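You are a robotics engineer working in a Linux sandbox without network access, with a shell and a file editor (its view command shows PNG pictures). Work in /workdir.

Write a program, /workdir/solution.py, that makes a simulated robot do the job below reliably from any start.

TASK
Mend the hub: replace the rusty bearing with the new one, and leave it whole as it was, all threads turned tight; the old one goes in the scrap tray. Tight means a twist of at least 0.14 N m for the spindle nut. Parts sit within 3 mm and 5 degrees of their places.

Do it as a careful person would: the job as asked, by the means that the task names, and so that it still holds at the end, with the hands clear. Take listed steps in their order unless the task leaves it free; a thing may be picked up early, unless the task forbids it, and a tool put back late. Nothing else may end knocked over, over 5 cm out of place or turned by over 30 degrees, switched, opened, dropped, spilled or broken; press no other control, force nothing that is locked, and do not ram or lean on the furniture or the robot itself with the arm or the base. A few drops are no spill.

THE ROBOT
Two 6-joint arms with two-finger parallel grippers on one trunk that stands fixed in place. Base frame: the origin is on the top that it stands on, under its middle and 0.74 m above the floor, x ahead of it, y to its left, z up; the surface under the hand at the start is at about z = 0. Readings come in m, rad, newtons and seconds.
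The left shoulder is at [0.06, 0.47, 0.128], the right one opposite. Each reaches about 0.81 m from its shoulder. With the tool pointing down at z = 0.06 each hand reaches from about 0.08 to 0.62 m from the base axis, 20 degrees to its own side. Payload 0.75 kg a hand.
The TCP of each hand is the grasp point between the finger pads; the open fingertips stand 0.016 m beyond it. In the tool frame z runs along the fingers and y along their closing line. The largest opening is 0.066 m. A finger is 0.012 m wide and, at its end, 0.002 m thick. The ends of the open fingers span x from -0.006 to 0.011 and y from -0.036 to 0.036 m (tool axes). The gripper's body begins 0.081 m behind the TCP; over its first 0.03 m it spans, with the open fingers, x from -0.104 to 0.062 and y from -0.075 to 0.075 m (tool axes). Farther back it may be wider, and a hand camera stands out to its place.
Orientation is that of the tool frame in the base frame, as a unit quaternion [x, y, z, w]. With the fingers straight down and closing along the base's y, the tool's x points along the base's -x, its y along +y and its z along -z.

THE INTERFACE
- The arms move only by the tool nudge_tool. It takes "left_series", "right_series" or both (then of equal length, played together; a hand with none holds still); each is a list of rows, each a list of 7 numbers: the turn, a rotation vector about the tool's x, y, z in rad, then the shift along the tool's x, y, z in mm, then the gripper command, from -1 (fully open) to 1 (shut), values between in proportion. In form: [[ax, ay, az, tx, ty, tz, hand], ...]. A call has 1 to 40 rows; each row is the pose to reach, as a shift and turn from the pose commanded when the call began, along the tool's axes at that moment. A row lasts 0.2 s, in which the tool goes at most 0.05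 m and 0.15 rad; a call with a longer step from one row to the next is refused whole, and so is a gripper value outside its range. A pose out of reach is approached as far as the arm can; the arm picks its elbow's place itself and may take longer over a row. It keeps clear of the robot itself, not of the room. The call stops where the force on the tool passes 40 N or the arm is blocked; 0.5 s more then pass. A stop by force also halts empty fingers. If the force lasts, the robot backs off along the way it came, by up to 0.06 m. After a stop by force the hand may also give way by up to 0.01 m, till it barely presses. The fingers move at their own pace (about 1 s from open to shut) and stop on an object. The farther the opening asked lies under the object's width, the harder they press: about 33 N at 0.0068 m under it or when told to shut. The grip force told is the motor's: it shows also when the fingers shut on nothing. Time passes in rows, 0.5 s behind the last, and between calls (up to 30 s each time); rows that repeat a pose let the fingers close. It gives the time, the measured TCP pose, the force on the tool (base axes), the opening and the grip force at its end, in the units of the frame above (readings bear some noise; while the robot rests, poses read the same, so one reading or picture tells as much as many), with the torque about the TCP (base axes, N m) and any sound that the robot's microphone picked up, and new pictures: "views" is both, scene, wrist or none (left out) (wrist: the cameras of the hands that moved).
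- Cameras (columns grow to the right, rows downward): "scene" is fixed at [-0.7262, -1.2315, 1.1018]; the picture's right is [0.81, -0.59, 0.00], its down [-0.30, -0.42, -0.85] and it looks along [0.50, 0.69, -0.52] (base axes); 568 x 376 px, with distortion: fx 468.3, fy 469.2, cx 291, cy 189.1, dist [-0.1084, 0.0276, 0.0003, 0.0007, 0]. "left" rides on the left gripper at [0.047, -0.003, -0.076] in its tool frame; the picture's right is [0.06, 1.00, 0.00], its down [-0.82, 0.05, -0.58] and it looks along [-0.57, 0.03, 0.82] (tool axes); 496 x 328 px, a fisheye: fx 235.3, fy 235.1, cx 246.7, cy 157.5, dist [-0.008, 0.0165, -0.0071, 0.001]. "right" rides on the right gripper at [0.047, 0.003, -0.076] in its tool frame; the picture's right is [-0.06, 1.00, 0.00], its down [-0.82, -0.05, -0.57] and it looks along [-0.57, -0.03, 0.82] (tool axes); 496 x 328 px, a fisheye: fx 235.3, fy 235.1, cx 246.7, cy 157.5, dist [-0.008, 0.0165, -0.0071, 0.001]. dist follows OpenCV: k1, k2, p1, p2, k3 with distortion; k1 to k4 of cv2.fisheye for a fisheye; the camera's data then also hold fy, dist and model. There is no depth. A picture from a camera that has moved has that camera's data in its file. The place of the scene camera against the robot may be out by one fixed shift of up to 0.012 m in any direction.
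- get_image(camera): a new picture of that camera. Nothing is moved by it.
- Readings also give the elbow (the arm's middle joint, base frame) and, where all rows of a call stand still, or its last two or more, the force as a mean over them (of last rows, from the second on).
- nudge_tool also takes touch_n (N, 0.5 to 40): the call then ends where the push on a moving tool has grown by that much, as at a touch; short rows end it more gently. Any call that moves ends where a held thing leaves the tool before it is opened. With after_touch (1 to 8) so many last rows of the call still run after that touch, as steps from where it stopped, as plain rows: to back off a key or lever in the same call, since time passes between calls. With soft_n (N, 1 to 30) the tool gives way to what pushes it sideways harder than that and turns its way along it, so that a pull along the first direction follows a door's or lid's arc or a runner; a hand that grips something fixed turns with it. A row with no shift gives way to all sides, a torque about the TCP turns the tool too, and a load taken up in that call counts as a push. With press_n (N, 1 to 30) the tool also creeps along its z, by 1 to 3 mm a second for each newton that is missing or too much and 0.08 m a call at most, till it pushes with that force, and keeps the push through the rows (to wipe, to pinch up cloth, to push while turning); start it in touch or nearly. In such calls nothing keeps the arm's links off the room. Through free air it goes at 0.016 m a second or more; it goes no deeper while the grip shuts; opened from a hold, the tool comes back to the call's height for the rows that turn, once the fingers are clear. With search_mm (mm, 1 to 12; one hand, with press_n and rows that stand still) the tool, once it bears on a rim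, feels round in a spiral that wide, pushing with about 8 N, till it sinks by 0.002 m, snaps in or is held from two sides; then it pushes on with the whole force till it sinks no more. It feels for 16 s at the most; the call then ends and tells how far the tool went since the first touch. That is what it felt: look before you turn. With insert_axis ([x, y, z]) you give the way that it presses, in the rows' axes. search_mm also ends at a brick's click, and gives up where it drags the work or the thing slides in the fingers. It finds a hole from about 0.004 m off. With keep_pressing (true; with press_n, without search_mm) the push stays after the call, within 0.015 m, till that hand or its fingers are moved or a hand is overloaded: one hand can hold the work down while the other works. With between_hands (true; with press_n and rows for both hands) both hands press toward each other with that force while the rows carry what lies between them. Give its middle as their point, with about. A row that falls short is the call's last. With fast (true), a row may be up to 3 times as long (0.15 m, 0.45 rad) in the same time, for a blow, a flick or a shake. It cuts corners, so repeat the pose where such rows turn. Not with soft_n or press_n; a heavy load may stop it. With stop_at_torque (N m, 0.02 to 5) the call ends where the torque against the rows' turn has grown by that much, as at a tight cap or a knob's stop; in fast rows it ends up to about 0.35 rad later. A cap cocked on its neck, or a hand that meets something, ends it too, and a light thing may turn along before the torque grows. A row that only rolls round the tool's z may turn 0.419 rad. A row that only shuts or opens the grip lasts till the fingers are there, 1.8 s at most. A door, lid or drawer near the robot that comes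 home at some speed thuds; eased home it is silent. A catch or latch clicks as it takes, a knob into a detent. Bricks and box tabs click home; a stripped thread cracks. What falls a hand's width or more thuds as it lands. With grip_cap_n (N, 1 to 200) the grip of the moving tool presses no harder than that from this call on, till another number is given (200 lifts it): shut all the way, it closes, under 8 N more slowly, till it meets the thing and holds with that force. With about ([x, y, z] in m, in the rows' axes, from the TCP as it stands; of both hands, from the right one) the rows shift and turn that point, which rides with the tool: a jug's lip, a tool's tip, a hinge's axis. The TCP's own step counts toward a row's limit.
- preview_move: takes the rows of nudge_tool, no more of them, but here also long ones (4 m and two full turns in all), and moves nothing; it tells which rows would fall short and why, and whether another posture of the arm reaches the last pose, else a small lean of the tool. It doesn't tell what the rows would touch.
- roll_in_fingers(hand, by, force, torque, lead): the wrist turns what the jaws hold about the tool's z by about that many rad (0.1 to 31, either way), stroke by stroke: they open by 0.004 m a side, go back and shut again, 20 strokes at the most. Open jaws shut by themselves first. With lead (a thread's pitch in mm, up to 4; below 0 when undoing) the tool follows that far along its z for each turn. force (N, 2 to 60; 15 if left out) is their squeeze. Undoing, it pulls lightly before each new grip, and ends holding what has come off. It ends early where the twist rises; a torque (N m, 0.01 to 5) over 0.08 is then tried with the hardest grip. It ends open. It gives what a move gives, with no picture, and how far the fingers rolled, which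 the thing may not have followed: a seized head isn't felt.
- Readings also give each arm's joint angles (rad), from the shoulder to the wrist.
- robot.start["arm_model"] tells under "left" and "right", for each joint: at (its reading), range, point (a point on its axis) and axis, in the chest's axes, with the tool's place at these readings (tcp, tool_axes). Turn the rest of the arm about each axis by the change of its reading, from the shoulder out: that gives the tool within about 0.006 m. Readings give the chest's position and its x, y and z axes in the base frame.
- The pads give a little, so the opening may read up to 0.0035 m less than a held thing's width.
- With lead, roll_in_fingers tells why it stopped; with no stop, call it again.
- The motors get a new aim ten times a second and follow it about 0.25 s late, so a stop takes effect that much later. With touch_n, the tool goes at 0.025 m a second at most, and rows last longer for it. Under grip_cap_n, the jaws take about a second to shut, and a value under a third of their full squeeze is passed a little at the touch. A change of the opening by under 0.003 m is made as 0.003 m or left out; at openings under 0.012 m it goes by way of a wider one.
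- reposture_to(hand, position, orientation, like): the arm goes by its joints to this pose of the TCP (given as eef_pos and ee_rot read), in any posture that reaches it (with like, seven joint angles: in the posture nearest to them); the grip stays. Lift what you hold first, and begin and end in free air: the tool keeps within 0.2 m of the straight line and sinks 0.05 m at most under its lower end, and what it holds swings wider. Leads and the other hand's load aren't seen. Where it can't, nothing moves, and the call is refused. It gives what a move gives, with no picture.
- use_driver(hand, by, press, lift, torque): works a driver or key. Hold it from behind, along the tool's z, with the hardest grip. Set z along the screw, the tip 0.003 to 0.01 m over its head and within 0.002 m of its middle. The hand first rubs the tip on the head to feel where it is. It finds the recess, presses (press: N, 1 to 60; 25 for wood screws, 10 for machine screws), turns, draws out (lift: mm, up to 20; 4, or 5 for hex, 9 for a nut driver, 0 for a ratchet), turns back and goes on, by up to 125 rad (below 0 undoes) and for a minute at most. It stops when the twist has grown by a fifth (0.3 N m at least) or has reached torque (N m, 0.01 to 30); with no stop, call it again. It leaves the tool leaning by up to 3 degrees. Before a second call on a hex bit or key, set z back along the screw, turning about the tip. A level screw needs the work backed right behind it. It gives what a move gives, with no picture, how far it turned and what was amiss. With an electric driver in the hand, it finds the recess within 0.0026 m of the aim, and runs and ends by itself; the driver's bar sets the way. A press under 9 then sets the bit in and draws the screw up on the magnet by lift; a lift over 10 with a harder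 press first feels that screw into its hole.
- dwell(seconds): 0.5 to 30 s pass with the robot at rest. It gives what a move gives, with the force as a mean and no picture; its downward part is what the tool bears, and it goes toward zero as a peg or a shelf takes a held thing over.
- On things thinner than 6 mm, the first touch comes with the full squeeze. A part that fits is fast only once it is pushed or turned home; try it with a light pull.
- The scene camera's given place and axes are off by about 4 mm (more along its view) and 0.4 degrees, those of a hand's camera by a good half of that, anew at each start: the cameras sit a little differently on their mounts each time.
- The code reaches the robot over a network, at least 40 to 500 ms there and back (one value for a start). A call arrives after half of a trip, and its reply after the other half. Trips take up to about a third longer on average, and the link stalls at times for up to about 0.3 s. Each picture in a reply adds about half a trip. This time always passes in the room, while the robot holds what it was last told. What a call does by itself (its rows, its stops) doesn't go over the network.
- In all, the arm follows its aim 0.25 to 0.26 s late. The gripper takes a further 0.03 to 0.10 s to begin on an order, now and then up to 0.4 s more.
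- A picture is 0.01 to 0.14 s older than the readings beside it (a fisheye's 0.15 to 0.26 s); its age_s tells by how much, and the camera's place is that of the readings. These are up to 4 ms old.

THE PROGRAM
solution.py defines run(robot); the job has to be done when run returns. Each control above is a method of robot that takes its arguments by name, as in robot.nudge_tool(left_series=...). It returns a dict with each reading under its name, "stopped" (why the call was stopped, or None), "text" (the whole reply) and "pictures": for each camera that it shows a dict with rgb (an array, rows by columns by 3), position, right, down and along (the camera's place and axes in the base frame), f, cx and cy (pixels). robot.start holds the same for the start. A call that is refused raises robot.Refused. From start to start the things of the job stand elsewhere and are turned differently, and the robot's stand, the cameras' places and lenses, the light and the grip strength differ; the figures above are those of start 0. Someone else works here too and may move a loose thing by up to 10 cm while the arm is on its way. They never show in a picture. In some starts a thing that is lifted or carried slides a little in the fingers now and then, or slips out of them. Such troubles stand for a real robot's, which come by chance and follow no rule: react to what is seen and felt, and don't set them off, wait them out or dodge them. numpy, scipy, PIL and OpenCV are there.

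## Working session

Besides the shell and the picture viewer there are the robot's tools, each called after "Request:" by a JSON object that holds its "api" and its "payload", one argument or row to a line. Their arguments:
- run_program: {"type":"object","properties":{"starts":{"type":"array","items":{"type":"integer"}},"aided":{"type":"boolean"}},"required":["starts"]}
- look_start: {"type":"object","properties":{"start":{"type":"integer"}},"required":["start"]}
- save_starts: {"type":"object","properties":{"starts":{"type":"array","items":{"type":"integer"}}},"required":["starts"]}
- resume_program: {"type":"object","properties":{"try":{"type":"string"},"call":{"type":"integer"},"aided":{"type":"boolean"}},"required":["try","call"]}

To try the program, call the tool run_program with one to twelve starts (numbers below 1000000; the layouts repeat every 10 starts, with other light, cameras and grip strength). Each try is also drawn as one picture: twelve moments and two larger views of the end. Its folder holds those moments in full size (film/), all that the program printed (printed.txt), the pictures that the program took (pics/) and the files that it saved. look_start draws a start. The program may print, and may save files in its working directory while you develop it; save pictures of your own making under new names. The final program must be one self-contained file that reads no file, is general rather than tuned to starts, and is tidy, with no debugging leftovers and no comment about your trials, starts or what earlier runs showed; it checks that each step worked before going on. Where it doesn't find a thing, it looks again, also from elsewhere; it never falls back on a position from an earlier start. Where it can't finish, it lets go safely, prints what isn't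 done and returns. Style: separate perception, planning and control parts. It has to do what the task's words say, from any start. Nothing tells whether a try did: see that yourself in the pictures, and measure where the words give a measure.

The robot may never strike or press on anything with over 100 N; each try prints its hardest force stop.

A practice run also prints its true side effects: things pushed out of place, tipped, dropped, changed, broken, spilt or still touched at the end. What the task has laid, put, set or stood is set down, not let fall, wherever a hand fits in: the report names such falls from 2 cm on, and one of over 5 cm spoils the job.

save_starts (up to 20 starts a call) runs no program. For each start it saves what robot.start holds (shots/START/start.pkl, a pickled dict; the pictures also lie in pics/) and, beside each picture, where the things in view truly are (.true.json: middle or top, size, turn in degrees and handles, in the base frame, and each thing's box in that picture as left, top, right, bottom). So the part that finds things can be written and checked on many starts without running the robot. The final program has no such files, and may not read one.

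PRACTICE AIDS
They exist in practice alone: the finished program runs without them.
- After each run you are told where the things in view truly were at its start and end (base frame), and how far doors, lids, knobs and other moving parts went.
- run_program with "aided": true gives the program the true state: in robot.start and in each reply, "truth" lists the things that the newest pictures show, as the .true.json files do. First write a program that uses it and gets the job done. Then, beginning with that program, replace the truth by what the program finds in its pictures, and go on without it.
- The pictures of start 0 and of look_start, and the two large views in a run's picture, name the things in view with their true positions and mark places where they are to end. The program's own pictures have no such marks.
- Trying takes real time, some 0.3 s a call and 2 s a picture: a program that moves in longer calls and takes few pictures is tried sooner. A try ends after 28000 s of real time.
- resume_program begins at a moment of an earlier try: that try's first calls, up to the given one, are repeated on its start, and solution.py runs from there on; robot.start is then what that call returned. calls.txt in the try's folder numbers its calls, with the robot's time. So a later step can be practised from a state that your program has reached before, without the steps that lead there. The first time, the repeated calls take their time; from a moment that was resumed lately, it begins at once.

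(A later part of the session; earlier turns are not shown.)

```bash
cd /workdir && cat src/00_head.py src/10_view.py src/11_hand.py
```

```text
"""Replace the rusty inner bearing of a trailer hub with two arms.

The file has four parts: geometry, perception, planning and control; the job
at the end strings them together. Lengths are in metres, angles in radians.
"""
from contextlib import suppress
from dataclasses import dataclass, field, replace
from functools import cached_property, partial
from itertools import chain, product

import cv2
import numpy as np
from scipy.spatial.transform import Rotation

UP = np.array([0.0, 0.0, 1.0])


# ---------------------------------------------------------------- geometry

def turn(vector):
    """The matrix of a rotation vector."""
    return cv2.Rodrigues(np.array(vector, float))[0]


def turn_vector(matrix):
    """The rotation vector of a matrix."""
    return Rotation.from_matrix(matrix).as_rotvec()


def turn_between(a, b):
    """The shortest rotation that takes unit vector a to unit vector b."""
    axis = np.cross(a, b)
    return turn(axis * np.arctan2(norm(axis), a @ b) / max(norm(axis), 1e-12))


def norm(vector):
    return float(np.linalg.norm(vector))


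def unit(vector):
    return vector / norm(vector)


def wrap(angle, period=2 * np.pi):
    return (angle + period / 2) % period - period / 2


def heading(angle):
    return np.array([np.cos(angle), np.sin(angle), 0.0])


def bearing_of(vector):
    return float(np.arctan2(vector[1], vector[0]))


def apart(a, b):
    """The distance of two places, seen from above."""
    return norm((a - b)[:2])


def at_height(point, z):
    return np.array([point[0], point[1], z])


def hand_axes(yaw, lean=0.0):
    """Fingers down with the camera behind the heading yaw, leaning camera-up by lean."""
    return turn(yaw * UP) @ turn([0.0, np.pi + lean, 0.0])


def hand_yaw(axes):
    return bearing_of(axes[:, 1]) - np.pi / 2


@dataclass
class Pose:
    """Where a thing is: the middle of its foot, its axes, and how well it was seen."""
    place: np.ndarray
    axes: np.ndarray = field(default_factory=lambda: np.eye(3))
    score: float = 0.0

    def apply(self, points):
        return np.asarray(points) @ self.axes.T + self.place

    def along(self, height):
        return self.place + height * self.axes[:, 2]

    def shifted(self, shift):
        return replace(self, place=self.place + shift)

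    def carry(self, local):
        """The pose of a thing that is given in this frame."""
        return Pose(self.apply(local.place), self.axes @ local.axes, local.score)

    def local(self, other):
        """The pose of a thing in this frame."""
        return Pose((other.place - self.place) @ self.axes, self.axes.T @ other.axes, other.score)

    @property
    def yaw(self):
        return bearing_of(self.axes[:, 0])

    @property
    def tilt(self):
        return float(np.arccos(np.clip(self.axes[2, 2], -1, 1)))


def best_of(poses):
    return max(poses, key=lambda pose: pose.score, default=Pose(np.zeros(3)))


# -------------------------------------------------------------- perception

WOOD = np.array([0.24, 0.33], np.float32)


def sample(image, pixels):
    """Bilinear values of an image at an array of (column, row) places."""
    flat = np.asarray(pixels, np.float32).reshape(-1, 2)
    rows = np.resize(flat, (-(-len(flat) // 1024), 1024, 2))
    values = cv2.remap(image, rows, None, cv2.INTER_LINEAR)
    values = values.reshape(rows.shape[0] * 1024, -1)[:len(flat)]
    return values.reshape(np.shape(pixels)[:-1] + image.shape[2:])


def camera_of(picture):
    axes = np.array([picture["right"], picture["down"], picture["along"]], float).T
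    return Pose(np.array(picture["position"], float), Rotation.from_matrix(axes).as_matrix())


class View:
    """One picture with its camera, its edges and its colours."""

    def __init__(self, picture, camera=None):
        self.camera = camera or camera_of(picture)
        self.focal = np.array([picture["f"], picture.get("fy", picture["f"])])
        self.middle = np.array([picture["cx"], picture["cy"]])
        self.lens = np.array(picture["dist"], float)
        self.fisheye = picture["model"] == "fisheye"
        rgb = cv2.GaussianBlur(np.asarray(picture["rgb"], np.float32), (0, 0), 0.8)
        self.bright = rgb.mean(axis=2)
        logs = np.log(cv2.GaussianBlur(rgb, (0, 0), 0.8) + 6)
        self.chroma = logs[..., :2] - logs[..., 1:]
        lit = (rgb.max(axis=2) > 6).astype(np.uint8)
        self.usable = cv2.erode(lit, np.ones((5, 5))).astype(np.float32)
        self.usable[[0, 1, -2, -1]] = self.usable[:, [0, 1, -2, -1]] = 0
        self._find_edges(rgb)

    @cached_property
    def tint(self):
        """Each pixel's colour against that of the wooden bench top in this picture."""
        woody = (np.abs(self.chroma - WOOD) < [0.14, 0.16]).all(axis=2) & (self.usable > 0)
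        return self.chroma - (np.median(self.chroma[woody], axis=0) if woody.sum() > 500 else WOOD)

    def _find_edges(self, rgb):
        dx, dy = (cv2.Scharr(rgb, -1, *order) / 32 for order in ((1, 0), (0, 1)))
        xx, xy, yy = ((a * b).mean(axis=2) for a, b in ((dx, dx), (dx, dy), (dy, dy)))
        self.tensor = np.dstack([xx + yy, xx - yy, 2 * xy])
        grain = np.percentile(np.sqrt(xx + yy)[self.usable > 0], 30)
        self.faint = 1.5 * grain + 0.012 * cv2.GaussianBlur(self.bright, (0, 0), 3) + 0.3
        self.edges = self.tensor[..., 1:] / (xx + yy + self.faint ** 2)[..., None]

    def _distort(self, radius):
        k = self.lens if self.fisheye else [*self.lens[:2], 0, 0]
        square = radius * radius
        return 1 + square * (k[0] + square * (k[1] + square * (k[2] + square * k[3])))

    def project(self, points):
        local = (points - self.camera.place) @ self.camera.axes
        side = np.hypot(local[..., 0], local[..., 1]) + 1e-12
        angle = np.minimum(np.arctan2(side, local[..., 2]), 1.45)
        radius = angle if self.fisheye else np.tan(angle)
        scale = radius * self._distort(radius) / side
        return local[..., :2] * scale[..., None] * self.focal + self.middle

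    def rays(self, pixels):
        offset = (np.asarray(pixels, float) - self.middle) / self.focal
        seen = np.linalg.norm(offset, axis=-1, keepdims=True) + 1e-12
        radius = seen
        for _ in range(8):
            radius = seen / self._distort(radius)
        angle = radius if self.fisheye else np.arctan(radius)
        local = np.concatenate([offset / seen * np.sin(angle), np.cos(angle)], axis=-1)
        return local @ self.camera.axes.T

    def on_level(self, pixels, z):
        rays = self.rays(pixels)
        reach = (z - self.camera.place[2]) / np.minimum(rays[..., 2:], -1e-3)
        return self.camera.place + rays * reach

    def hide(self, outline):
        """Leave out the part of the picture that a closed outline in space covers."""
        steps = np.linspace(0, 1, 8, endpoint=False)[:, None, None]
        dense = outline + steps * (np.roll(outline, -1, axis=0) - outline)
        pixels = np.round(self.project(dense.transpose(1, 0, 2).reshape(-1, 3))).astype(np.int32)
        cv2.fillPoly(self.usable, [pixels], 0)
        cv2.polylines(self.usable, [pixels], True, 0, 4)

    def hide_edges(self, shape, pose):
        """Leave out the edges of a known thing, so that they are not taken for those of another."""
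        points, tangents = shape.seen_from((self.camera.place - pose.place) @ pose.axes)
        ends = self.project(pose.apply(points[:, None] + [[-0.0014], [0.0014]] * tangents[:, None]))
        cv2.polylines(self.usable, np.round(8 * ends).astype(np.int32), False, 0, 2, shift=3)

    def hide_post(self, place, radius, height):
        ends = np.array([at_height(place, 0.0), at_height(place, height)])
        width = 2 * radius * self.focal[0] / norm(ends[1] - self.camera.place)
        cv2.line(self.usable, *np.round(self.project(ends)).astype(int).tolist(), 0, int(width) + 2)


@dataclass
class Shape:
    """The edges of a thing as points with tangents, its round walls, and the tubes that hide them.

    Round its z, a wall is (radius, z) at both ends, and a tube (inner, outer, foot, top).
    """
    points: np.ndarray
    tangents: np.ndarray
    tubes: tuple = ()
    walls: tuple = ()
    period: float = 0.0

    @staticmethod
    def of(*outlines, tubes=(), walls=(), period=0.0):
        return Shape(*(np.vstack(part) for part in zip(*outlines)), tuple(tubes), tuple(walls), period)

    def seen_from(self, eye):
        """The edge points that an eye sees, and their tangents."""
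        outlines = [(self.points, self.tangents)] + [edge for wall in self.walls for edge in silhouette(wall, eye)]
        points, tangents = (np.vstack(part) for part in zip(*outlines))
        rays = (eye - points) / np.linalg.norm(eye - points, axis=1, keepdims=True)
        rise = np.where(np.abs(rays[:, 2]) < 1e-6, 1e-6, rays[:, 2])
        nearest = -(points * rays)[:, :2].sum(axis=1) / ((rays * rays)[:, :2].sum(axis=1) + 1e-12)
        seen = np.ones(len(points), bool)
        for inner, outer, foot, top in self.tubes:
            low, high = np.sort([(foot + 0.0002 - points[:, 2]) / rise, (top - 0.0002 - points[:, 2]) / rise], axis=0)
            low = np.maximum(low, 0.0006)
            radii = [np.linalg.norm((points + rays * t[:, None])[:, :2], axis=1)
                     for t in (np.clip(nearest, low, high), low, high)]
            seen &= ~((high > low) & (radii[0] < outer) & (np.maximum(*radii[1:]) > inner))
        return points[seen], tangents[seen]


def circle(radius, z, middle=(0.0, 0.0), count=None):
    count = count or int(np.clip(2400 * radius, 14, 110))
    angle = np.linspace(0, 2 * np.pi, count, endpoint=False)
    x, y = np.cos(angle), np.sin(angle)
    return (np.column_stack([middle[0] + radius * x, middle[1] + radius * y, np.full(count, z)]),
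            np.column_stack([-y, x, np.zeros(count)]))


def line(start, end, count):
    start, end = np.array(start, float), np.array(end, float)
    steps = (np.arange(count)[:, None] + 0.5) / count
    return start + steps * (end - start), np.tile((end - start) / norm(end - start), (count, 1))


def polygon(sides, radius, z, count, phase=0.0):
    corners = [radius * heading(phase + 2 * np.pi * k / sides) + z * UP for k in range(sides + 1)]
    return [line(a, b, count) for a, b in zip(corners, corners[1:])]


def silhouette(wall, eye):
    """The two lines along which an eye sees a round wall end."""
    (wide, foot), (narrow, top) = wall
    radius, distance = wide + (narrow - wide) * (eye[2] - foot) / (top - foot), norm(eye[:2])
    if abs(radius) >= distance:
        return []
    sides = [heading(bearing_of(eye) + way * np.arccos(radius / distance)) for way in (-1, 1)]
    count = int(np.ceil(500 * (top - foot) * distance / norm(eye)))
    return [line(wide * side + foot * UP, narrow * side + top * UP, count) for side in sides]


def outline_in(view, shape, pose):
    """The visible edge points of a shape: in space, in the picture, and their normals there."""
    points, tangents = shape.seen_from((view.camera.place - pose.place) @ pose.axes)
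    points = pose.apply(points)
    pixels = view.project(points)
    along = view.project(points + 1e-4 * tangents @ pose.axes.T) - pixels
    along /= np.linalg.norm(along, axis=1, keepdims=True) + 1e-12
    return points, pixels, np.column_stack([-along[:, 1], along[:, 0]])


def doubled(normals):
    return np.column_stack([normals[:, 0] ** 2 - normals[:, 1] ** 2, 2 * normals[:, 0] * normals[:, 1]])


def match_shifts(view, shape, pose, shifts):
    """How well the shape lies on the picture's edges after each of the shifts."""
    points, _, normals = outline_in(view, shape, pose)
    pixels = view.project(points + shifts[:, None])
    usable = sample(view.usable, pixels)
    agreement = (sample(view.edges, pixels) * doubled(normals)).sum(axis=2)
    return (agreement * usable).sum(axis=1) / (0.7 * usable.sum(axis=1) + 0.3 * len(points) + 1e-9)


def nearest_edges(view, pixels, normals, reach):
    """For each point, the offset of the best edge along its normal, and that edge's weight."""
    offsets = np.arange(-reach - 0.5, reach + 0.75, 0.5)
    tensor = sample(view.tensor, pixels[:, None] + offsets[:, None] * normals[:, None])
    agreement = (tensor[..., 1:] * doubled(normals)[:, None]).sum(axis=2)
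    strength = np.sqrt(np.maximum(agreement, 0))
    before, here, after = strength[:, :-2], strength[:, 1:-1], strength[:, 2:]
    clear = (here ** 2 / (tensor[:, 1:-1, 0] + sample(view.faint, pixels)[:, None] ** 2 + 1e-9))
    merit = clear * (here >= before) * (here > after)
    best = np.argmax(merit * here ** 0.3 * np.exp(-0.7 * (offsets[1:-1] / reach) ** 2), axis=1)
    pick = np.arange(len(pixels)), best
    bend = np.minimum(before[pick] - 2 * here[pick] + after[pick], -1e-6)
    offset = offsets[1:-1][best] + np.clip(0.25 * (before[pick] - after[pick]) / bend, -0.3, 0.3)
    return offset, merit[pick] * (sample(view.usable, pixels) > 0.99)


def refine(view, shape, pose, spread, prior=None):
    """Pull a pose onto the nearest edges; spread is the doubt in its shift and turn."""
    prior = prior or pose
    stiffness = 1 / np.maximum(spread, 1e-7) ** 2
    for reach in (3.0, 2.5, 2.0, 1.5, 1.5, 1.5):
        points, pixels, normals = outline_in(view, shape, pose)
        offset, weight = nearest_edges(view, pixels, normals, reach)
        slopes = np.column_stack([((view.project(points + 1e-5 * axis) - pixels) * normals).sum(axis=1)
                                  for axis in np.eye(3)]) / 1e-5
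        jacobian = np.hstack([slopes, np.cross(points - pose.place, slopes)])
        drift = np.r_[pose.place - prior.place, turn_vector(pose.axes @ prior.axes.T)]
        step = np.zeros(6)
        for _ in range(3):
            trust = 0.5 * weight / (1 + ((offset - jacobian @ step) / (0.35 * reach)) ** 2) ** 2
            step = np.linalg.solve((jacobian.T * trust) @ jacobian + np.diag(stiffness),
                                   jacobian.T @ (trust * offset) - stiffness * drift)
        pose = Pose(pose.place + step[:3], turn(step[3:]) @ pose.axes)
    _, pixels, normals = outline_in(view, shape, pose)
    offset, weight = nearest_edges(view, pixels, normals, 2.0)
    usable = sample(view.usable, pixels) > 0.99
    support = (weight * np.exp(-0.5 * (offset / 0.8) ** 2)).sum()
    return replace(pose, score=float(support / (0.8 * usable.sum() + 0.2 * len(usable) + 1e-9)))


def search(view, shape, guess, radius, depth, count=4):
    """The best rough poses within radius of a guess and within depth of its height."""
    sight = guess.apply(shape.points.mean(axis=0)) - view.camera.place
    pitch = max(1.6 * norm(sight) / view.focal[0], radius / 32)
    across = np.arange(-np.ceil(radius / pitch), np.ceil(radius / pitch) + 1) * pitch
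    grid = np.stack(np.meshgrid(across, across, [0.0]), axis=-1).reshape(len(across), -1, 3)
    size = np.linalg.norm(shape.points[:, :2], axis=1).max()
    rise = min(pitch * abs(sight[2]) / size, 0.006)
    found = []
    for z in np.arange(-np.floor(depth / rise), np.floor(depth / rise) + 1) * rise:
        shifts = grid + sight * z / sight[2]
        scores = match_shifts(view, shape, guess, shifts.reshape(-1, 3)).reshape(grid.shape[:2])
        peaks = scores >= cv2.dilate(scores, np.ones((5, 5)))
        found += zip(scores[peaks], shifts[peaks])
    found.sort(key=lambda entry: -entry[0])
    return [Pose(guess.place + shift, guess.axes, score) for score, shift in found[:count]]


def best_spin(view, shape, pose, spin):
    """The pose turned about its own axis by up to spin, so that the shape matches best."""
    poses = [replace(pose, axes=pose.axes @ turn(angle * UP)) for angle in np.arange(-spin, spin, 0.025)]
    return max(poses, key=lambda spun: match_shifts(view, shape, spun, np.zeros((1, 3)))[0])


FULL_OPENING = 0.066
WRIST_BEHIND = 0.2
FINGER_REACH = 0.016
FINGER_MIDDLE = 0.0025


def fingertip_shape(opening):
    """The outline of both fingertips in the tool frame."""
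    lines = []
    for side in (-1, 1):
        y = side * opening / 2
        lines += [line([0.0076, y, 0.016], [-0.0015, y, 0.016], 8),
                  line([-0.0015, y, 0.014], [-0.0107, y + side * 0.0027, -0.009], 12),
                  line([0.0089, y + side * 0.001, 0.016], [0.0133, y + side * 0.0142, -0.009], 16)]
    return Shape.of(*lines)


def finger_outlines(opening):
    """Closed outlines in the tool frame that cover the fingers in a hand's picture."""
    outline = np.array([[0.008, 0.0, 0.016], [0.017, 0.025, -0.029], [0.024, 0.06, -0.035],
                        [0.0, 0.12, -0.07], [-0.06, 0.008, -0.085], [-0.0107, 0.0027, -0.009],
                        [-0.0015, 0.0, 0.016]]) + [0.0, opening / 2, 0.0]
    return outline, outline * [1, -1, 1]


def calibrate_mount(picture, mount, opening):
    """The camera's true place on the hand, from where it sees the fingertips."""
    view, shape = View(picture, mount), fingertip_shape(opening)
    origin, spread = Pose(np.zeros(3)), np.r_[[0.003] * 3, [0.0] * 3]
    best = best_of(refine(view, shape, rough, spread, origin) for rough in search(view, shape, origin, 0.008, 0.007))
    return Pose(mount.place - best.place, mount.axes, best.score)
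```

```bash
cd /workdir && cat src/12_parts.py src/13_find.py
```

```text
@dataclass(frozen=True, eq=False)
class Part:
    """A part of the hub: its edges, its tint against the wood, its size, the height of its seat, how wide it is
    in the jaws, how far above its foot the fingertips end, and the tilts at which it can lie on the bench."""
    name: str
    shape: Shape
    colour: tuple
    radius: float
    height: float
    seat: float
    width: float
    grip: float
    rests: tuple = (0.0,)

    def middle(self, pose):
        return pose.along(self.height / 2)

    def extent(self, tilt):
        """How far it reaches above and below its middle at a tilt."""
        return (self.height * abs(np.cos(tilt)) + self.width * np.sin(tilt)) / 2

    def span(self, pose):
        """The heights of its lowest and its highest point."""
        return self.middle(pose)[2] + self.extent(pose.tilt) * np.array([-1, 1])

    def merit(self, pose):
        """How well it was seen, less something for a tilt at which it cannot rest: a ring's tilt is ambiguous."""
        return pose.score - 0.2 * min(0.4, *(abs(pose.tilt - rest) for rest in self.rests))

    def lying(self, pose):
        """How it comes to rest when it is let go in a pose."""
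        tilt = min(self.rests, key=lambda rest: abs(rest - pose.tilt))
        under = self.middle(pose) - self.extent(pose.tilt) * UP
        if not tilt:
            return Pose(under, turn(pose.yaw * UP))
        return min(self.poses(under, tilt), key=lambda rest: norm(rest.axes[:, 2] - pose.axes[:, 2]))

    def poses(self, place, tilt):
        """The ways it may lie on a place at a tilt."""
        headings = np.arange(0, 2 * np.pi, 0.22 / max(np.sin(tilt), 0.01))
        turns = [turn(yaw * UP) @ turn([0.0, tilt, 0.0]) for yaw in headings]
        return [Pose(place + self.extent(tilt) * UP - self.height / 2 * axes[:, 2], axes) for axes in turns]


SPINDLE_TOP = 0.124
SPINDLE_WIDTH = 0.0175
SPINDLE_TUBES = ((0.0, 0.008, 0.0, 0.120),)
PLATE_HALF = 0.0692
ROUND_FIXTURE = 0.125
STUD_CIRCLE = 0.051
STUD_TOP = 0.0583
FLANGE_TOP = 0.032


def plate_outlines():
    bolts = [circle(0.0057, 0.0129, (0.0572 * x, 0.0572 * y)) for x in (-1, 1) for y in (-1, 1)]
    return polygon(4, PLATE_HALF * np.sqrt(2), 0.0067, 30, np.pi / 4) + bolts


def stud_outlines():
    return [circle(0.0051, STUD_TOP, STUD_CIRCLE * heading(k * np.pi / 2)[:2]) for k in range(4)]


def ring(outer, bore, height):
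    return circle(outer, height, count=46), circle(bore, height, count=30)


def with_tubes(shape, tubes, seat=0.0):
    """A shape at its seat among other things, whose tubes hide some of it."""
    lowered = tuple((inner, outer, foot - seat, top - seat) for inner, outer, foot, top in tubes)
    return replace(shape, tubes=shape.tubes + lowered)


BEARING_SHAPE = Shape.of(*ring(0.0188, 0.014, 0.016), circle(0.0229, 0.001),
                         tubes=[(0.014, 0.0185, 0.0, 0.016)])
HUB_TUBES = [(0.0226, 0.026, FLANGE_TOP, 0.072)]
HUB_RINGS = circle(0.063, FLANGE_TOP), circle(0.030, FLANGE_TOP), *ring(0.0265, 0.0226, 0.072)

CAP_RINGS = circle(0.0255, 0.008), circle(0.0223, 0.0103), circle(0.0178, 0.035)
CAP_SHAPE = Shape.of(*CAP_RINGS, circle(0.0222, 0.0), walls=[((0.0223, 0.0103), (0.0212, 0.03))],
                     tubes=[(0.0, 0.0215, 0.005, 0.028), (0.0, 0.016, 0.005, 0.0349), (0.0, 0.0252, 0.005, 0.008)])
NUT_CORNERS = [line(corner + 0.003 * UP, corner + 0.013 * UP, 3)
               for corner in (0.0162 * heading(k * np.pi / 3) for k in range(6))]
NUT_SHAPE = Shape.of(*polygon(6, 0.0162, 0.0163, 7), *polygon(6, 0.0159, 0.0012, 5), *NUT_CORNERS,
                     circle(0.0096, 0.016, count=28), tubes=[(0.0096, 0.0133, 0.0, 0.016)], period=np.pi / 3)
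WASHER_SHAPE = Shape.of(*ring(0.0165, 0.0092, 0.003))
SPACER_SHAPE = Shape.of(*ring(0.0125, 0.0099, 0.029), circle(0.0124, 0.0, count=36),
                        tubes=[(0.0099, 0.0122, 0.0, 0.029)], walls=[((0.0125, 0.0), (0.0125, 0.029))])
HUB_SHAPE = Shape.of(*HUB_RINGS, *stud_outlines(), tubes=HUB_TUBES, period=np.pi / 2)

RED, BRASS, STEEL, BLUED, RUST = (0.55, -0.16), (-0.04, 0.18), (-0.08, -0.18), (-0.05, -0.26), (0.17, -0.1)
CAP = Part("cap", CAP_SHAPE, RED, 0.0255, 0.035, 0.107, 0.0435, 0.011, (0.0, 1.73, np.pi))
NUT = Part("nut", NUT_SHAPE, BRASS, 0.0162, 0.016, 0.110, 0.0276, 0.0055, (0.0, np.pi / 2))
WASHER = Part("washer", WASHER_SHAPE, BLUED, 0.0165, 0.003, 0.106, 0.0305, 0.0, (0.0, np.pi / 2))
OUTER = Part("outer bearing", Shape.of(*ring(0.0191, 0.0105, 0.016)), STEEL, 0.0191, 0.016, 0.090, 0.0365, 0.0105)
HUB = Part("hub", HUB_SHAPE, None, 0.063, 0.072, 0.040, 0.011, 0.046)
SPACER = Part("spacer", SPACER_SHAPE, BLUED, 0.0125, 0.029, 0.061, 0.0234, 0.012, (0.0, np.pi / 2))
RUSTY = Part("rusty bearing", BEARING_SHAPE, RUST, 0.0229, 0.016, 0.045, 0.0434, 0.002)
FRESH = Part("new bearing", BEARING_SHAPE, STEEL, 0.0229, 0.016, 0.045, 0.0434, 0.0025)

FIXTURE_TUBES = [(0.0, 0.022, 0.0, 0.045), *SPINDLE_TUBES]
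SPINDLE_TIP = Shape.of(circle(0.008, SPINDLE_TOP, count=24))
BARE_PLATE = Shape.of(*plate_outlines(), tubes=FIXTURE_TUBES, period=np.pi / 2)
FIXTURE = Shape.of(*plate_outlines(), (SPINDLE_TIP.points, SPINDLE_TIP.tangents),
                   tubes=FIXTURE_TUBES, period=np.pi / 2)

TRAY_SIZE = np.array([0.14, 0.11])
TRAY_HEIGHT = 0.028
TRAY_FLOOR = 0.004

SEEN = 0.36
SURE = 0.48
CELL = 0.005
GRID = np.stack(np.meshgrid(np.arange(-0.25, 0.55, CELL), np.arange(-0.5, 0.5, CELL), [0.0],
                            indexing="ij"), axis=-1)[:, :, 0]


def fit(view, shape, guess, radius, depth, lean=0.01):
    """The best pose of a shape within radius of a guess and within depth of its height."""
    spread = np.r_[[2 * radius] * 2, max(depth, 0.0005) / 2, lean, lean, 0.2]
    rough = [pose for spin in np.arange(0, shape.period or 0.1, 0.13)
             for pose in search(view, shape, replace(guess, axes=guess.axes @ turn(spin * UP)), radius, depth)]
    return best_of(refine(view, shape, pose, spread, Pose(guess.place, pose.axes))
                   for pose in sorted(rough, key=lambda pose: -pose.score)[:4])


def fit_leaning(view, base, tip, guess, radius, depth, lean):
    """A tall thing by its base and then by its tip, which shows how it leans."""
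    low, high = base.points[:, 2].mean(), tip.points[:, 2].mean()
    foot = fit(view, base, guess, radius, depth, min(lean, 0.04))
    head = fit(view, tip, foot, 0.003 + (high - low) * lean, 0.0)
    axes = turn_between(foot.axes[:, 2], unit(head.along(high) - foot.along(low))) @ foot.axes
    return Pose(foot.along(low) - low * axes[:, 2], axes)


def fit_hub(view, guess, radius, depth, lean=0.03, spin=np.pi / 4, capped=False):
    """The hub by its flange and its top, which may be the cap; then by its studs as well."""
    base, top, tubes = HUB_RINGS[:2], HUB_RINGS[2:], HUB_TUBES
    if capped:
        lift = CAP.seat - HUB.seat
        top = [(points + lift * UP, tangents) for points, tangents in CAP_RINGS]
        tubes = [(0.0, 0.026, FLANGE_TOP, 0.072), (0.0, 0.0215, 0.0, 0.028 + lift)]
    flange, tip, rims, whole = (Shape.of(*outlines, tubes=tubes) for outlines in
                                (base, top, [*base, *top], [*base, *top, *stud_outlines()]))
    spread = np.r_[[0.004] * 3, min(lean, 0.06), min(lean, 0.06), 0.1]
    poses = [fit(view, rims, guess, radius, depth, min(lean, 0.04))]
    if lean > 0.04:
        poses.append(fit_leaning(view, flange, tip, guess, radius, depth, lean))
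        poses.append(fit_leaning(view, flange, tip, poses[-1], 0.004, 0.004, 0.06))
    return best_of(refine(view, whole, refine(view, whole, best_spin(view, whole, pose, spin), spread), spread)
                   for pose in poses)


def fit_part(view, part, guess, radius, depth, lean=0.02):
    """A part near a guess. Only where it stands upright is it tried at every spin."""
    if part is HUB:
        return fit_hub(view, guess, radius, depth)
    return fit(view, part.shape if guess.tilt < 1 else replace(part.shape, period=0.0), guess, radius, depth, lean)


def fit_twice(views, part, guesses, radius, depth):
    """The pose of a part that two views agree on best. Parallax between them and a wrong colour count against it."""
    fits = sorted((fit_part(views[0], part, guess, radius, depth, 0.04) for guess in guesses), key=part.merit)
    shape, base = replace(part.shape, period=0.0), unit(views[1].camera.place - views[0].camera.place)
    agreed = []
    for first in fits[-24:]:
        second = fit(views[1], shape, first, 0.003, 0.002, 0.04)
        parallax = abs((part.middle(second) - part.middle(first)) @ base)
        doubt = 50 * max(parallax - 0.002, 0.0) + colour_doubt(views[0], part, first)
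        agreed.append(replace(first, score=np.sqrt(first.score * second.score) - doubt))
    return max(agreed, key=part.merit)


def fit_seated(view, part, seat):
    """A part in its place round the spindle."""
    pose = fit(view, with_tubes(part.shape, SPINDLE_TUBES, part.seat), seat, 0.003, 0.006, 0.03)
    return replace(pose, score=pose.score - colour_doubt(view, part, pose))


def fit_held(view, part, guess, hand):
    """A part in the fingers of a hand: near a guess, unless it is seen much better slid or tipped."""
    shape, middle = replace(part.shape, period=0.0), part.middle(guess)
    fits = [(0.0, fit(view, shape, guess, 0.004, 0.003, 0.02))]
    for angle in np.arange(-4, 5) * 0.2 if fits[0][1].score < SURE else []:
        spin = turn(angle * hand.axes[:, 1])
        pose = fit(view, shape, Pose(middle + spin @ (guess.place - middle), spin @ guess.axes), 0.007, 0.009, 0.03)
        _, y, z = part.middle(hand.local(pose))
        if abs(y) < 0.002 and z < FINGER_REACH + part.extent(pose.tilt):
            fits.append((0.08 + 0.2 * abs(angle), pose))
    return max(fits, key=lambda entry: entry[1].score - entry[0])[1]


def fit_fixture(view, guess, radius, depth, lean):
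    """The bare fixture, by its plate and the spindle's tip."""
    rough = fit_leaning(view, BARE_PLATE, SPINDLE_TIP, guess, radius, depth, lean)
    return refine(view, FIXTURE, rough, np.r_[[0.004] * 3, 0.03, 0.03, 0.1])


def hide_stack(view, axis, places):
    """Leave the edges of the spindle's tip and of the parts known to be round it out of a view."""
    outlines, tubes = [(SPINDLE_TIP.points, SPINDLE_TIP.tangents)], list(SPINDLE_TUBES)
    for part, pose in places.items():
        outlines.append((pose.apply(part.shape.points) - axis, part.shape.tangents @ pose.axes.T))
        tubes += [(inner, outer, foot + part.seat, top + part.seat) for inner, outer, foot, top in part.shape.tubes]
    stack = Shape.of(*outlines, tubes=tubes)
    view.hide_edges(stack, fit(view, stack, Pose(axis), 0.004, 0.003, 0.02))


def blobs(mask, least):
    """The cells of each patch of a mask that has some size, the largest first."""
    count, labels, stats, _ = cv2.connectedComponentsWithStats(mask.astype(np.uint8))
    order = sorted(range(1, count), key=lambda k: -stats[k, cv2.CC_STAT_AREA])
    return [np.argwhere(labels == k) for k in order if stats[k, cv2.CC_STAT_AREA] >= least]


def find_capped_hub(view):
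    """The hub under the red patch that looks most like it."""
    red = (view.chroma[..., 0] > 0.55) & (view.chroma[..., 1] < 0.4 * view.chroma[..., 0]) & (view.usable > 0)
    places = [view.on_level(cells.mean(axis=0)[::-1], CAP.seat + 0.025) for cells in blobs(red, 150)[:3]]
    return best_of(fit_hub(view, Pose(at_height(place, HUB.seat)), 0.02, 0.015, 0.2, capped=True) for place in places)


def colour_doubt(view, part, pose):
    """How much the colour at a pose speaks against a part."""
    pixels = view.project(pose.apply(circle(0.8 * part.radius, part.height / 2)[0]))
    colours = sample(view.tint, pixels)[sample(view.usable, pixels) > 0.99]
    if not part.colour or not len(colours):
        return 0.0
    return 1.2 * max(norm(np.minimum(np.median(colours, axis=0), RED[0]) - part.colour) - 0.12, 0.0)


def oddness(view, z):
    """For each cell, from 0 to 1, how unlike bare wood it looks at a height."""
    shade = cv2.medianBlur(np.clip(view.bright, 0, 255).astype(np.uint8), 51)
    odd = np.maximum(np.linalg.norm(view.tint, axis=2) / 0.2, np.abs(np.log((view.bright + 5) / (shade + 5.0))) / 0.5)
    return sample((np.minimum(odd, 1) * view.usable).astype(np.float32), view.project(GRID + z * UP))


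def peaks(values, least, allowed):
    """The places where a map is higher than all round, the highest first."""
    cells = np.argwhere((values >= cv2.dilate(values, np.ones((7, 7)))) & (values > least) & allowed)
    return [GRID[tuple(cell)] for cell in sorted(cells, key=lambda cell: -values[tuple(cell)])]


def find_upright(views, part, allowed):
    """The poses in which some view shows a part standing on the bench, the likeliest first."""
    poses, found, size = [], [], part.radius / CELL
    for view in views:
        odd = oddness(view, part.height / 2)
        patches = cv2.GaussianBlur(odd, (0, 0), 0.6 * size) - cv2.GaussianBlur(odd, (0, 0), 1.8 * size)
        poses += [fit_part(view, part, Pose(place), 0.012, 0.012, 0.01) for place in peaks(patches, 0.08, allowed)[:8]]
    for pose in sorted(poses, key=lambda pose: -pose.score):
        if pose.score > 0.3 and all(apart(pose.place, other.place) > 0.03 for other in found):
            found.append(Pose(at_height(pose.place, 0.0), turn(pose.yaw * UP), pose.score))
    return found


def looks_of(view):
    """The colour of each cell just above the bench, and whether it is seen."""
    pixels = view.project(GRID + 0.01 * UP)
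    return sample(np.dstack([view.chroma, 0.5 * np.log(view.bright + 6)]), pixels), sample(view.usable, pixels) > 0.99


def find_changes(earlier, views, part, allowed):
    """Where something of a part's size has appeared since the earlier looks from the same places."""
    change = seen = np.zeros(GRID.shape[:2])
    for (old, was_seen), view in zip(earlier, views):
        new, usable = looks_of(view)
        usable &= was_seen
        new -= np.median((new - old)[usable], axis=0)
        beyond = np.maximum(new - cv2.dilate(old, np.ones((3, 3))), cv2.erode(old, np.ones((3, 3))) - new)
        change = change + usable * np.clip(beyond.max(axis=2) / 0.15, 0, 1) * oddness(view, 0.01)
        seen = seen + usable
    return peaks(cv2.GaussianBlur(change / np.maximum(seen, 1.5), (0, 0), 0.6 * part.radius / CELL), 0.08, allowed)


def find_tray(views):
    """The yellow tray's pose, with the share of its area that was seen as its score."""
    seen = yellow = np.zeros(GRID.shape[:2])
    for view in views:
        pixels = view.project(GRID + TRAY_HEIGHT * 0.8 * UP)
        usable, colour = sample(view.usable, pixels) > 0.99, sample(view.tint, pixels)
        seen, yellow = seen + usable, yellow + usable * (colour[..., 1] > 0.35) * (np.abs(colour[..., 0]) < 0.2)
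    patches = blobs(closed(yellow > 0.45 * seen + 0.01, 0.01), 0.15 * TRAY_SIZE.prod() / CELL ** 2)
    if not patches:
        return Pose(np.zeros(3))
    middle, size, angle = cv2.minAreaRect(GRID[tuple(patches[0].T)][:, :2].astype(np.float32))
    yaw = np.radians(angle) + (size[0] < size[1]) * np.pi / 2
    return Pose(np.r_[middle, 0.0], turn(yaw * UP), float(np.prod(size) / TRAY_SIZE.prod()))


def free_wood(views, axis):
    """The cells that most views show as wood; round the hub, which hides them, one is enough."""
    seen = wood = np.zeros(GRID.shape[:2])
    for view in views:
        pixels = view.project(GRID)
        usable, colour = sample(view.usable, pixels) > 0.99, sample(view.tint, pixels)
        seen, wood = seen + usable, wood + usable * (np.abs(colour) < [0.12, 0.16]).all(axis=2)
    return without_specks(~closed(wood <= 0.6 * seen * ~cells_round(axis, ROUND_FIXTURE), 0.01))


def without_specks(free):
    for cells in blobs(~free, 1):
        free[tuple(cells.T)] = len(cells) * CELL ** 2 < 0.003
    return free


def closed(mask, radius):
    size = 2 * round(radius / CELL) + 1
    disc = cv2.getStructuringElement(cv2.MORPH_ELLIPSE, (size, size))
    return cv2.morphologyEx(mask.astype(np.uint8), cv2.MORPH_CLOSE, disc) > 0


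def cells_round(place, radius):
    return np.linalg.norm((GRID - place)[..., :2], axis=2) < radius
```

```bash
cd /workdir && cat src/20_plan.py
```

```text
# ---------------------------------------------------------------- planning

TALL = 0.28
MAST = np.zeros(3)
MAST_RADIUS = 0.04
BEHIND_MAST = (GRID[..., 0] < -0.03) & (np.abs(GRID[..., 1]) < 0.33)
STUD_YAW = 1.4
STUD_LEAN = 0.49
STUD_OPENING = 0.024
PAD = np.array([FINGER_MIDDLE, 0.0, 0.007])
HUB_HIGH = SPINDLE_TOP + 0.016
HUB_LOW = 0.07
LEAN_RANGE = -0.75, 0.6
ROLLS = np.radians(np.arange(-135, 136, 15))
ASKEW = 0.15
ASIDE = 0.022


def hand_points(opening):
    """Points in the tool frame that outline the fingers, their rail, the cameras and the wrist."""
    half = [[FINGER_MIDDLE, opening / 2 + 0.003, FINGER_REACH], [0.062, 0.015, -0.07]]
    half += [[x * width, opening / 2 + out, z] for x in (-1, 1) for width, out, z in
             ((0.014, 0.015, -0.01), (0.028, 0.028, -0.045))]
    half += [[x, y, -0.075] for x in (-0.03, 0.0, 0.03) for y in (0.025, 0.05, 0.075)]
    half += [[x, y, -0.085] for x in (-0.104, -0.085, -0.065, -0.045) for y in (0.0, 0.024)]
    half += [[-0.104, y, -0.115] for y in (0.0, 0.024)]
    half += [[x, 0.035, z] for x in (-0.035, 0.035) for z in (-0.13, -0.17, -0.21)]
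    return np.vstack([half, np.array(half) * [1, -1, 1]])


def grasp_over(foot, tips, yaw):
    """The hand with its fingers down round an axis, their tips at some height over its foot."""
    axes = hand_axes(yaw)
    return Pose(foot + (tips + FINGER_REACH) * UP - FINGER_MIDDLE * axes[:, 0], axes)


def grasp_round(part, pose, yaw, lean):
    """The hand with its fingertips just past the middle of a part."""
    axes = hand_axes(yaw, lean)
    past = part.height / 2 - part.grip + 0.003 * np.sin(pose.tilt)
    return Pose(part.middle(pose) + axes @ [-FINGER_MIDDLE, 0.0, past - FINGER_REACH], axes)


def steadied(pose):
    """A pose without the small tilt that the camera lends an upright thing."""
    return Pose(pose.place, turn(pose.yaw * UP), pose.score) if pose.tilt < ASKEW else pose


def squared(part, pose, yaw):
    """The nearest yaw at which the jaws meet a part squarely: across its axis, or on its flats."""
    if np.sin(pose.tilt) > ASKEW:
        return yaw + wrap(bearing_of(pose.axes[:, 2]) - yaw, np.pi)
    return yaw + wrap(pose.yaw - np.pi / 2 - yaw, part.shape.period) if part.shape.period else yaw


@dataclass
class Load:
    """A part in the fingers, with its pose in the tool frame."""
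    part: Part
    pose: Pose

    @property
    def lean(self):
        """How the hand has to lean for the part to stand upright."""
        return float(np.arctan2(self.pose.axes[0, 2], -self.pose.axes[2, 2]))

    def hand_over(self, place, yaw, tilt=0.0):
        """The hand that holds the part with its lowest point at a place, as upright as it can or at a tilt."""
        axes = hand_axes(yaw, np.clip(self.lean * (abs(self.lean) > 0.05) + tilt, *LEAN_RANGE))
        middle = place + self.part.extent(Pose(place, axes).carry(self.pose).tilt) * UP
        return Pose(middle - axes @ self.part.middle(self.pose), axes)


def leaning(arm, place):
    """The hand leaning out to its own side, where its camera looks straight down."""
    return Pose(np.asarray(place, float), hand_axes(arm.outward * STUD_YAW, STUD_LEAN))


def stud_near(hub, angle):
    """The heading of that stud of a hub which lies nearest to a heading."""
    return angle + wrap(hub.yaw - angle, np.pi / 2)


def stud_grasp(arm, hub, angle):
    """The left hand on the stud near a heading, or the right hand on the stud opposite."""
    stud = hub.apply(arm.outward * STUD_CIRCLE * heading(stud_near(hub, angle) - hub.yaw) + HUB.grip * UP)
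    return leaning(arm, stud - leaning(arm, stud).axes @ PAD)


def posts_of(part, pose):
    """The room that a part takes, as upright posts."""
    if part is not HUB:
        return [(part.middle(pose), part.radius + 0.005, max(part.span(pose)[1], 0.02))]
    studs = [pose.apply(STUD_CIRCLE * heading(k * np.pi / 2)) for k in range(4)]
    return [(place, radius, pose.place[2] + height) for place, radius, height in
            [(pose.place, HUB.radius + 0.003, FLANGE_TOP), (pose.place, 0.03, HUB.height),
             *((stud, 0.009, STUD_TOP) for stud in studs)]]


def tray_cells(tray, margin=0.0):
    return (np.abs((GRID - tray.place) @ tray.axes)[..., :2] < TRAY_SIZE / 2 + margin).all(axis=2)


def distance_to(cells):
    return CELL * cv2.distanceTransform((~cells).astype(np.uint8), cv2.DIST_L2, 5)


def shortfall(value, wanted):
    return np.maximum(wanted - value, 0.0)


@dataclass
class HubPlan:
    """Where the hub waits, the heading near which the left hand takes a stud, and how awkward that is."""
    spot: np.ndarray
    angle: float
    cost: float


class Bench:
    """What is known of the bench: the spindle's foot, the bare wood, the tray, and where the parts are."""

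    def __init__(self):
        self.axis = self.free = self.tray = self.hub_plan = None
        self.places, self.lost, self.bad_spots, self.misses = {}, {}, [], []

    def seat(self, part):
        return Pose(self.axis + part.seat * UP)

    def on_bench(self, part):
        return part in self.places and part.span(self.places[part])[0] < 0.02

    def in_tray(self, part):
        offset = self.tray.local(self.places[part]).place
        return self.on_bench(part) and (np.abs(offset[:2]) < TRAY_SIZE / 2 - 0.012).all()

    def in_line(self, pose):
        return pose.tilt < ASKEW and apart(pose.place, self.axis) < 0.005

    def in_seat(self, part, pose):
        return self.in_line(pose) and abs(pose.place[2] - part.seat) < 0.005

    def threaded(self, part):
        """Whether a part is upright round the spindle."""
        return part in self.places and self.in_line(self.places[part])

    def seated(self, part):
        return part in self.places and self.in_seat(part, self.places[part])

    def lookalikes(self, part):
        """The parts round the spindle whose edges may be taken for those of a grey ring."""
        return {other: pose for other, pose in self.places.items()
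                if other is not part and self.threaded(other) and other.seat + other.height > part.seat - 0.005}

    def miss(self, part):
        """Note that a part was not where it seemed to be."""
        if part in self.places:
            self.misses.append((part, part.middle(self.places[part])))

    def belief(self, part, pose, last):
        """How likely a find is: more so where the part was last, unless it has been missed there."""
        misses = sum(other is part and norm(place - part.middle(pose)) < 0.008 for other, place in self.misses)
        stayed = last is not None and norm(part.middle(pose) - part.middle(last)) < 0.006 + 0.1 * part.radius
        return part.merit(pose) + 0.08 * stayed - 0.1 * misses

    def set_hub(self, place):
        """Note where the hub stands. The outer bearing rides in it, unless it lies on the bench."""
        self.places[HUB] = replace(self.places[HUB], place=place)
        if not self.on_bench(OUTER):
            self.places[OUTER] = Pose(place + (OUTER.seat - HUB.seat) * UP)

    def clear_of_rim(self, hand):
        """A hand's pose, raised a little if its fingertips would close on the hub's barrel."""
        hub, tips = self.places.get(HUB), hand.along(FINGER_REACH)
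        rise = hub.place[2] + HUB.height + 0.0015 - tips[2] if hub and apart(tips, hub.place) < 0.03 else 0.0
        return hand.shifted(rise * UP) if 0.0 < rise < 0.012 else hand

    def top(self):
        """The height of the highest thing on the spindle."""
        return max([SPINDLE_TOP] + [part.span(pose)[1] for part, pose in self.places.items()])

    def open_to(self, part):
        """The cells where a part may have come to lie: on or by the wood, the tray and the fixture."""
        cells = (distance_to(self.free) < 0.03) | tray_cells(self.tray) | cells_round(self.axis, ROUND_FIXTURE)
        cells &= ~cells_round(self.axis, 0.03) & ~cells_round(MAST, MAST_RADIUS + 0.01)
        for other in filter(self.on_bench, self.places):
            cells &= ~cells_round(other.middle(self.places[other]), min(other.radius, 0.03)) | (other is part)
        return cells

    def small_posts(self):
        """The room that the spindle's stack and the small parts on the bench take."""
        parked = [part for part in self.places if self.on_bench(part) and part is not HUB]
        return [(self.axis, CAP.radius, CAP.seat + CAP.height),
                *(post for part in parked for post in posts_of(part, self.places[part]))]

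    def planner(self, without=(), posts=()):
        taken = [post for part, pose in self.places.items() if part not in without for post in posts_of(part, pose)]
        return Planner(self, [*taken, *posts])

    def hub_parking(self, arms, without=(), angles=None):
        stack = [part for part in self.places if part is HUB or not self.on_bench(part)]
        return self.planner([*stack, *without]).hub_parking(arms, self.places[HUB], angles)

    def parking(self, arms, part):
        """A spot for a small part that leaves room for the hub."""
        kept = [] if self.on_bench(HUB) else [(self.hub_plan.spot, HUB.radius + 0.01, HUB.height)]
        return self.planner(posts=kept).parking(arms, part)


class Planner:
    """Finds room on the bench for parts and hands. Posts are (place, radius, height)."""

    LEVELS = np.array([0.001, 0.015, 0.036, 0.05, 0.075, 0.101, 0.115, 0.15, TALL + 0.005])

    def __init__(self, bench, posts):
        axis, tray = bench.axis, bench.tray
        low = cells_round(axis, ROUND_FIXTURE) | tray_cells(tray, 0.03) | BEHIND_MAST
        heights = np.where(bench.free, 0.0, np.where(low, 0.013, TALL))
        heights[tray_cells(tray)] = TRAY_HEIGHT
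        heights[tray_cells(tray, -0.012)] = TRAY_FLOOR
        fixed = [(MAST, MAST_RADIUS, 2 * TALL), (axis, 0.025, RUSTY.seat), (axis, 0.012, SPINDLE_TOP)]
        for place, radius, height in fixed + posts:
            heights = np.maximum(heights, height * cells_round(place, radius))
        self.axis = axis
        self.distances = np.array([distance_to(heights >= level) - distance_to(heights < level)
                                   for level in self.LEVELS])
        usable = np.all([self.distances[0] > 0.025, *(~cells_round(spot, 0.025) for spot in bench.bad_spots)], axis=0)
        self.spots = GRID[::2, ::2][usable[::2, ::2]]

    def room(self, points):
        """How far each point is from the nearest thing that stands higher than it."""
        cells = np.round((points - GRID[0, 0])[..., :2] / CELL).astype(int)
        cells = np.clip(cells, 0, np.array(GRID.shape[:2]) - 1)
        level = np.maximum(np.searchsorted(self.LEVELS, points[..., 2] - 0.005) - 1, 0)
        return self.distances[level, cells[..., 0], cells[..., 1]]

    def hand_room(self, pose, opening, shifts=np.zeros((1, 3))):
        return self.room(pose.apply(hand_points(opening)) + shifts[:, None]).min(axis=1)

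    def awkwardness(self, arm, hand, opening):
        """How much room a hand lacks, and a little for a wrist that is far from mid roll."""
        lacks = shortfall(self.room(hand.apply(hand_points(opening))), 0.035)
        roll = abs(wrap(hand_yaw(hand.axes) - arm.chain.facing(hand.place)))
        return lacks.max() + lacks.mean() + 0.003 * roll + 0.1 * shortfall(-roll, -2.6)

    def roomiest(self, arm, place, hand_at, opening):
        """Of the hand's poses over a place at all yaws, the one with the most room."""
        return min((hand_at(arm.chain.facing(place) + roll) for roll in ROLLS),
                   key=lambda hand: self.awkwardness(arm, hand, opening))

    def viewpoints(self, arm, place):
        """Two poses side by side above a place, as low and as upright as there is room for; or none."""
        for lean, above in (*product((0.0, 0.55), (0.025, 0.05, 0.09)), (0.55, TALL + 0.012 - place[2])):
            all_axes = [hand_axes(arm.chain.facing(place) + roll, lean) for roll in ROLLS]
            pairs = [[Pose(place + above * UP + axes @ [0.0, aside, -FINGER_REACH], axes) for aside in (-ASIDE, ASIDE)]
                     for axes in all_axes]
            pairs = [pair for pair in pairs if min(self.hand_room(hand, FULL_OPENING)[0] for hand in pair) >= 0.01]
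            if pairs:
                return min(pairs, key=lambda pair: sum(self.awkwardness(arm, hand, FULL_OPENING) for hand in pair))
        return []

    def grasp(self, arm, part, pose, opening, failed):
        """The yaw and lean at which to take a part: along its axis if there is room, and not as it has failed."""
        choices, atop = [], part.middle(pose)[2] > OUTER.seat + OUTER.height
        for roll in ROLLS:
            yaw = squared(part, pose, arm.chain.facing(pose.place) + roll)
            along = np.arctan2(pose.axes[:, 2] @ heading(yaw), pose.axes[2, 2]) * (pose.tilt > ASKEW)
            for lean in (0.0,) if atop else (np.clip(along, *LEAN_RANGE), 0.0, -0.35, 0.3, *LEAN_RANGE):
                hand = grasp_round(part, pose, yaw, lean)
                cost = self.awkwardness(arm, hand, opening) + 0.02 * abs(lean - along) + 0.015 * (lean != along)
                cost += sum(0.05 * shortfall(norm(turn_vector(hand.axes @ axes.T)), 0.6) for axes in failed)
                choices.append((cost, yaw, lean))
        return min(choices)[1:]

    def detour(self, arm, start, end):
        """A pose halfway between two others, set aside if the hand needs room on the way."""
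        middle = arm.chain.between(start, end, 2)[0]
        across = heading(bearing_of(end.place - start.place) + np.pi / 2)

        def cost(aside):
            via = middle.shifted(aside * across)
            way = arm.chain.between(start, via, 5) + arm.chain.between(via, end, 5)
            room = [self.hand_room(pose, FULL_OPENING)[0] for pose in way]
            return shortfall(np.array(room), 0.03).sum() + 0.05 * abs(aside)

        return middle.shifted(min((0.0, 0.03, -0.03, 0.06, -0.06), key=cost) * across)

    def parking(self, arms, part):
        """A free spot near the spindle where these arms reach a small part."""
        hands = [grasp_over(np.zeros(3), part.grip, yaw) for yaw in np.arange(-np.pi, np.pi, np.pi / 6)]
        room = np.max([self.hand_room(hand, FULL_OPENING, self.spots) for hand in hands], axis=0)
        lacks = 2 * shortfall(self.room(self.spots), part.radius + 0.03) + shortfall(room, 0.03)
        for arm in arms:
            out = np.linalg.norm((self.spots - arm.chain.shoulder)[:, :2], axis=1)
            lacks += shortfall(out, 0.2) + shortfall(-out, -0.47 if len(arms) == 1 else -0.53)
        return self.spots[np.argmin(10 * lacks + np.linalg.norm(self.spots - self.axis, axis=1))]

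    def hub_parking(self, arms, hub, angles):
        """A free spot that both hands reach with the hub, and which studs they take, unless that is given."""
        choices = []
        for angle in angles or (np.pi / 2 - 0.25, np.pi / 2 + 0.25):
            lacks = (shortfall(self.room(self.spots), 0.055)
                     + shortfall(self.room(self.spots + 0.022 * UP), HUB.radius + 0.02))
            strain = np.zeros(len(self.spots))
            for arm in arms:
                hand = stud_grasp(arm, replace(hub, place=np.zeros(3)), angle)
                wrist = hand.along(-WRIST_BEHIND) + HUB_LOW * UP
                reach = np.linalg.norm(self.spots + wrist - arm.chain.shoulder, axis=1)
                lacks += shortfall(self.hand_room(hand, STUD_OPENING, self.spots), 0.02) + shortfall(-reach, -0.57)
                strain = np.maximum(strain, reach)
            cost = 30 * lacks + strain + 8 * shortfall(-strain, -0.525) + np.linalg.norm(self.spots - self.axis, axis=1)
            choices.append(HubPlan(self.spots[cost.argmin()], angle, cost.min()))
        return min(choices, key=lambda plan: plan.cost)
```

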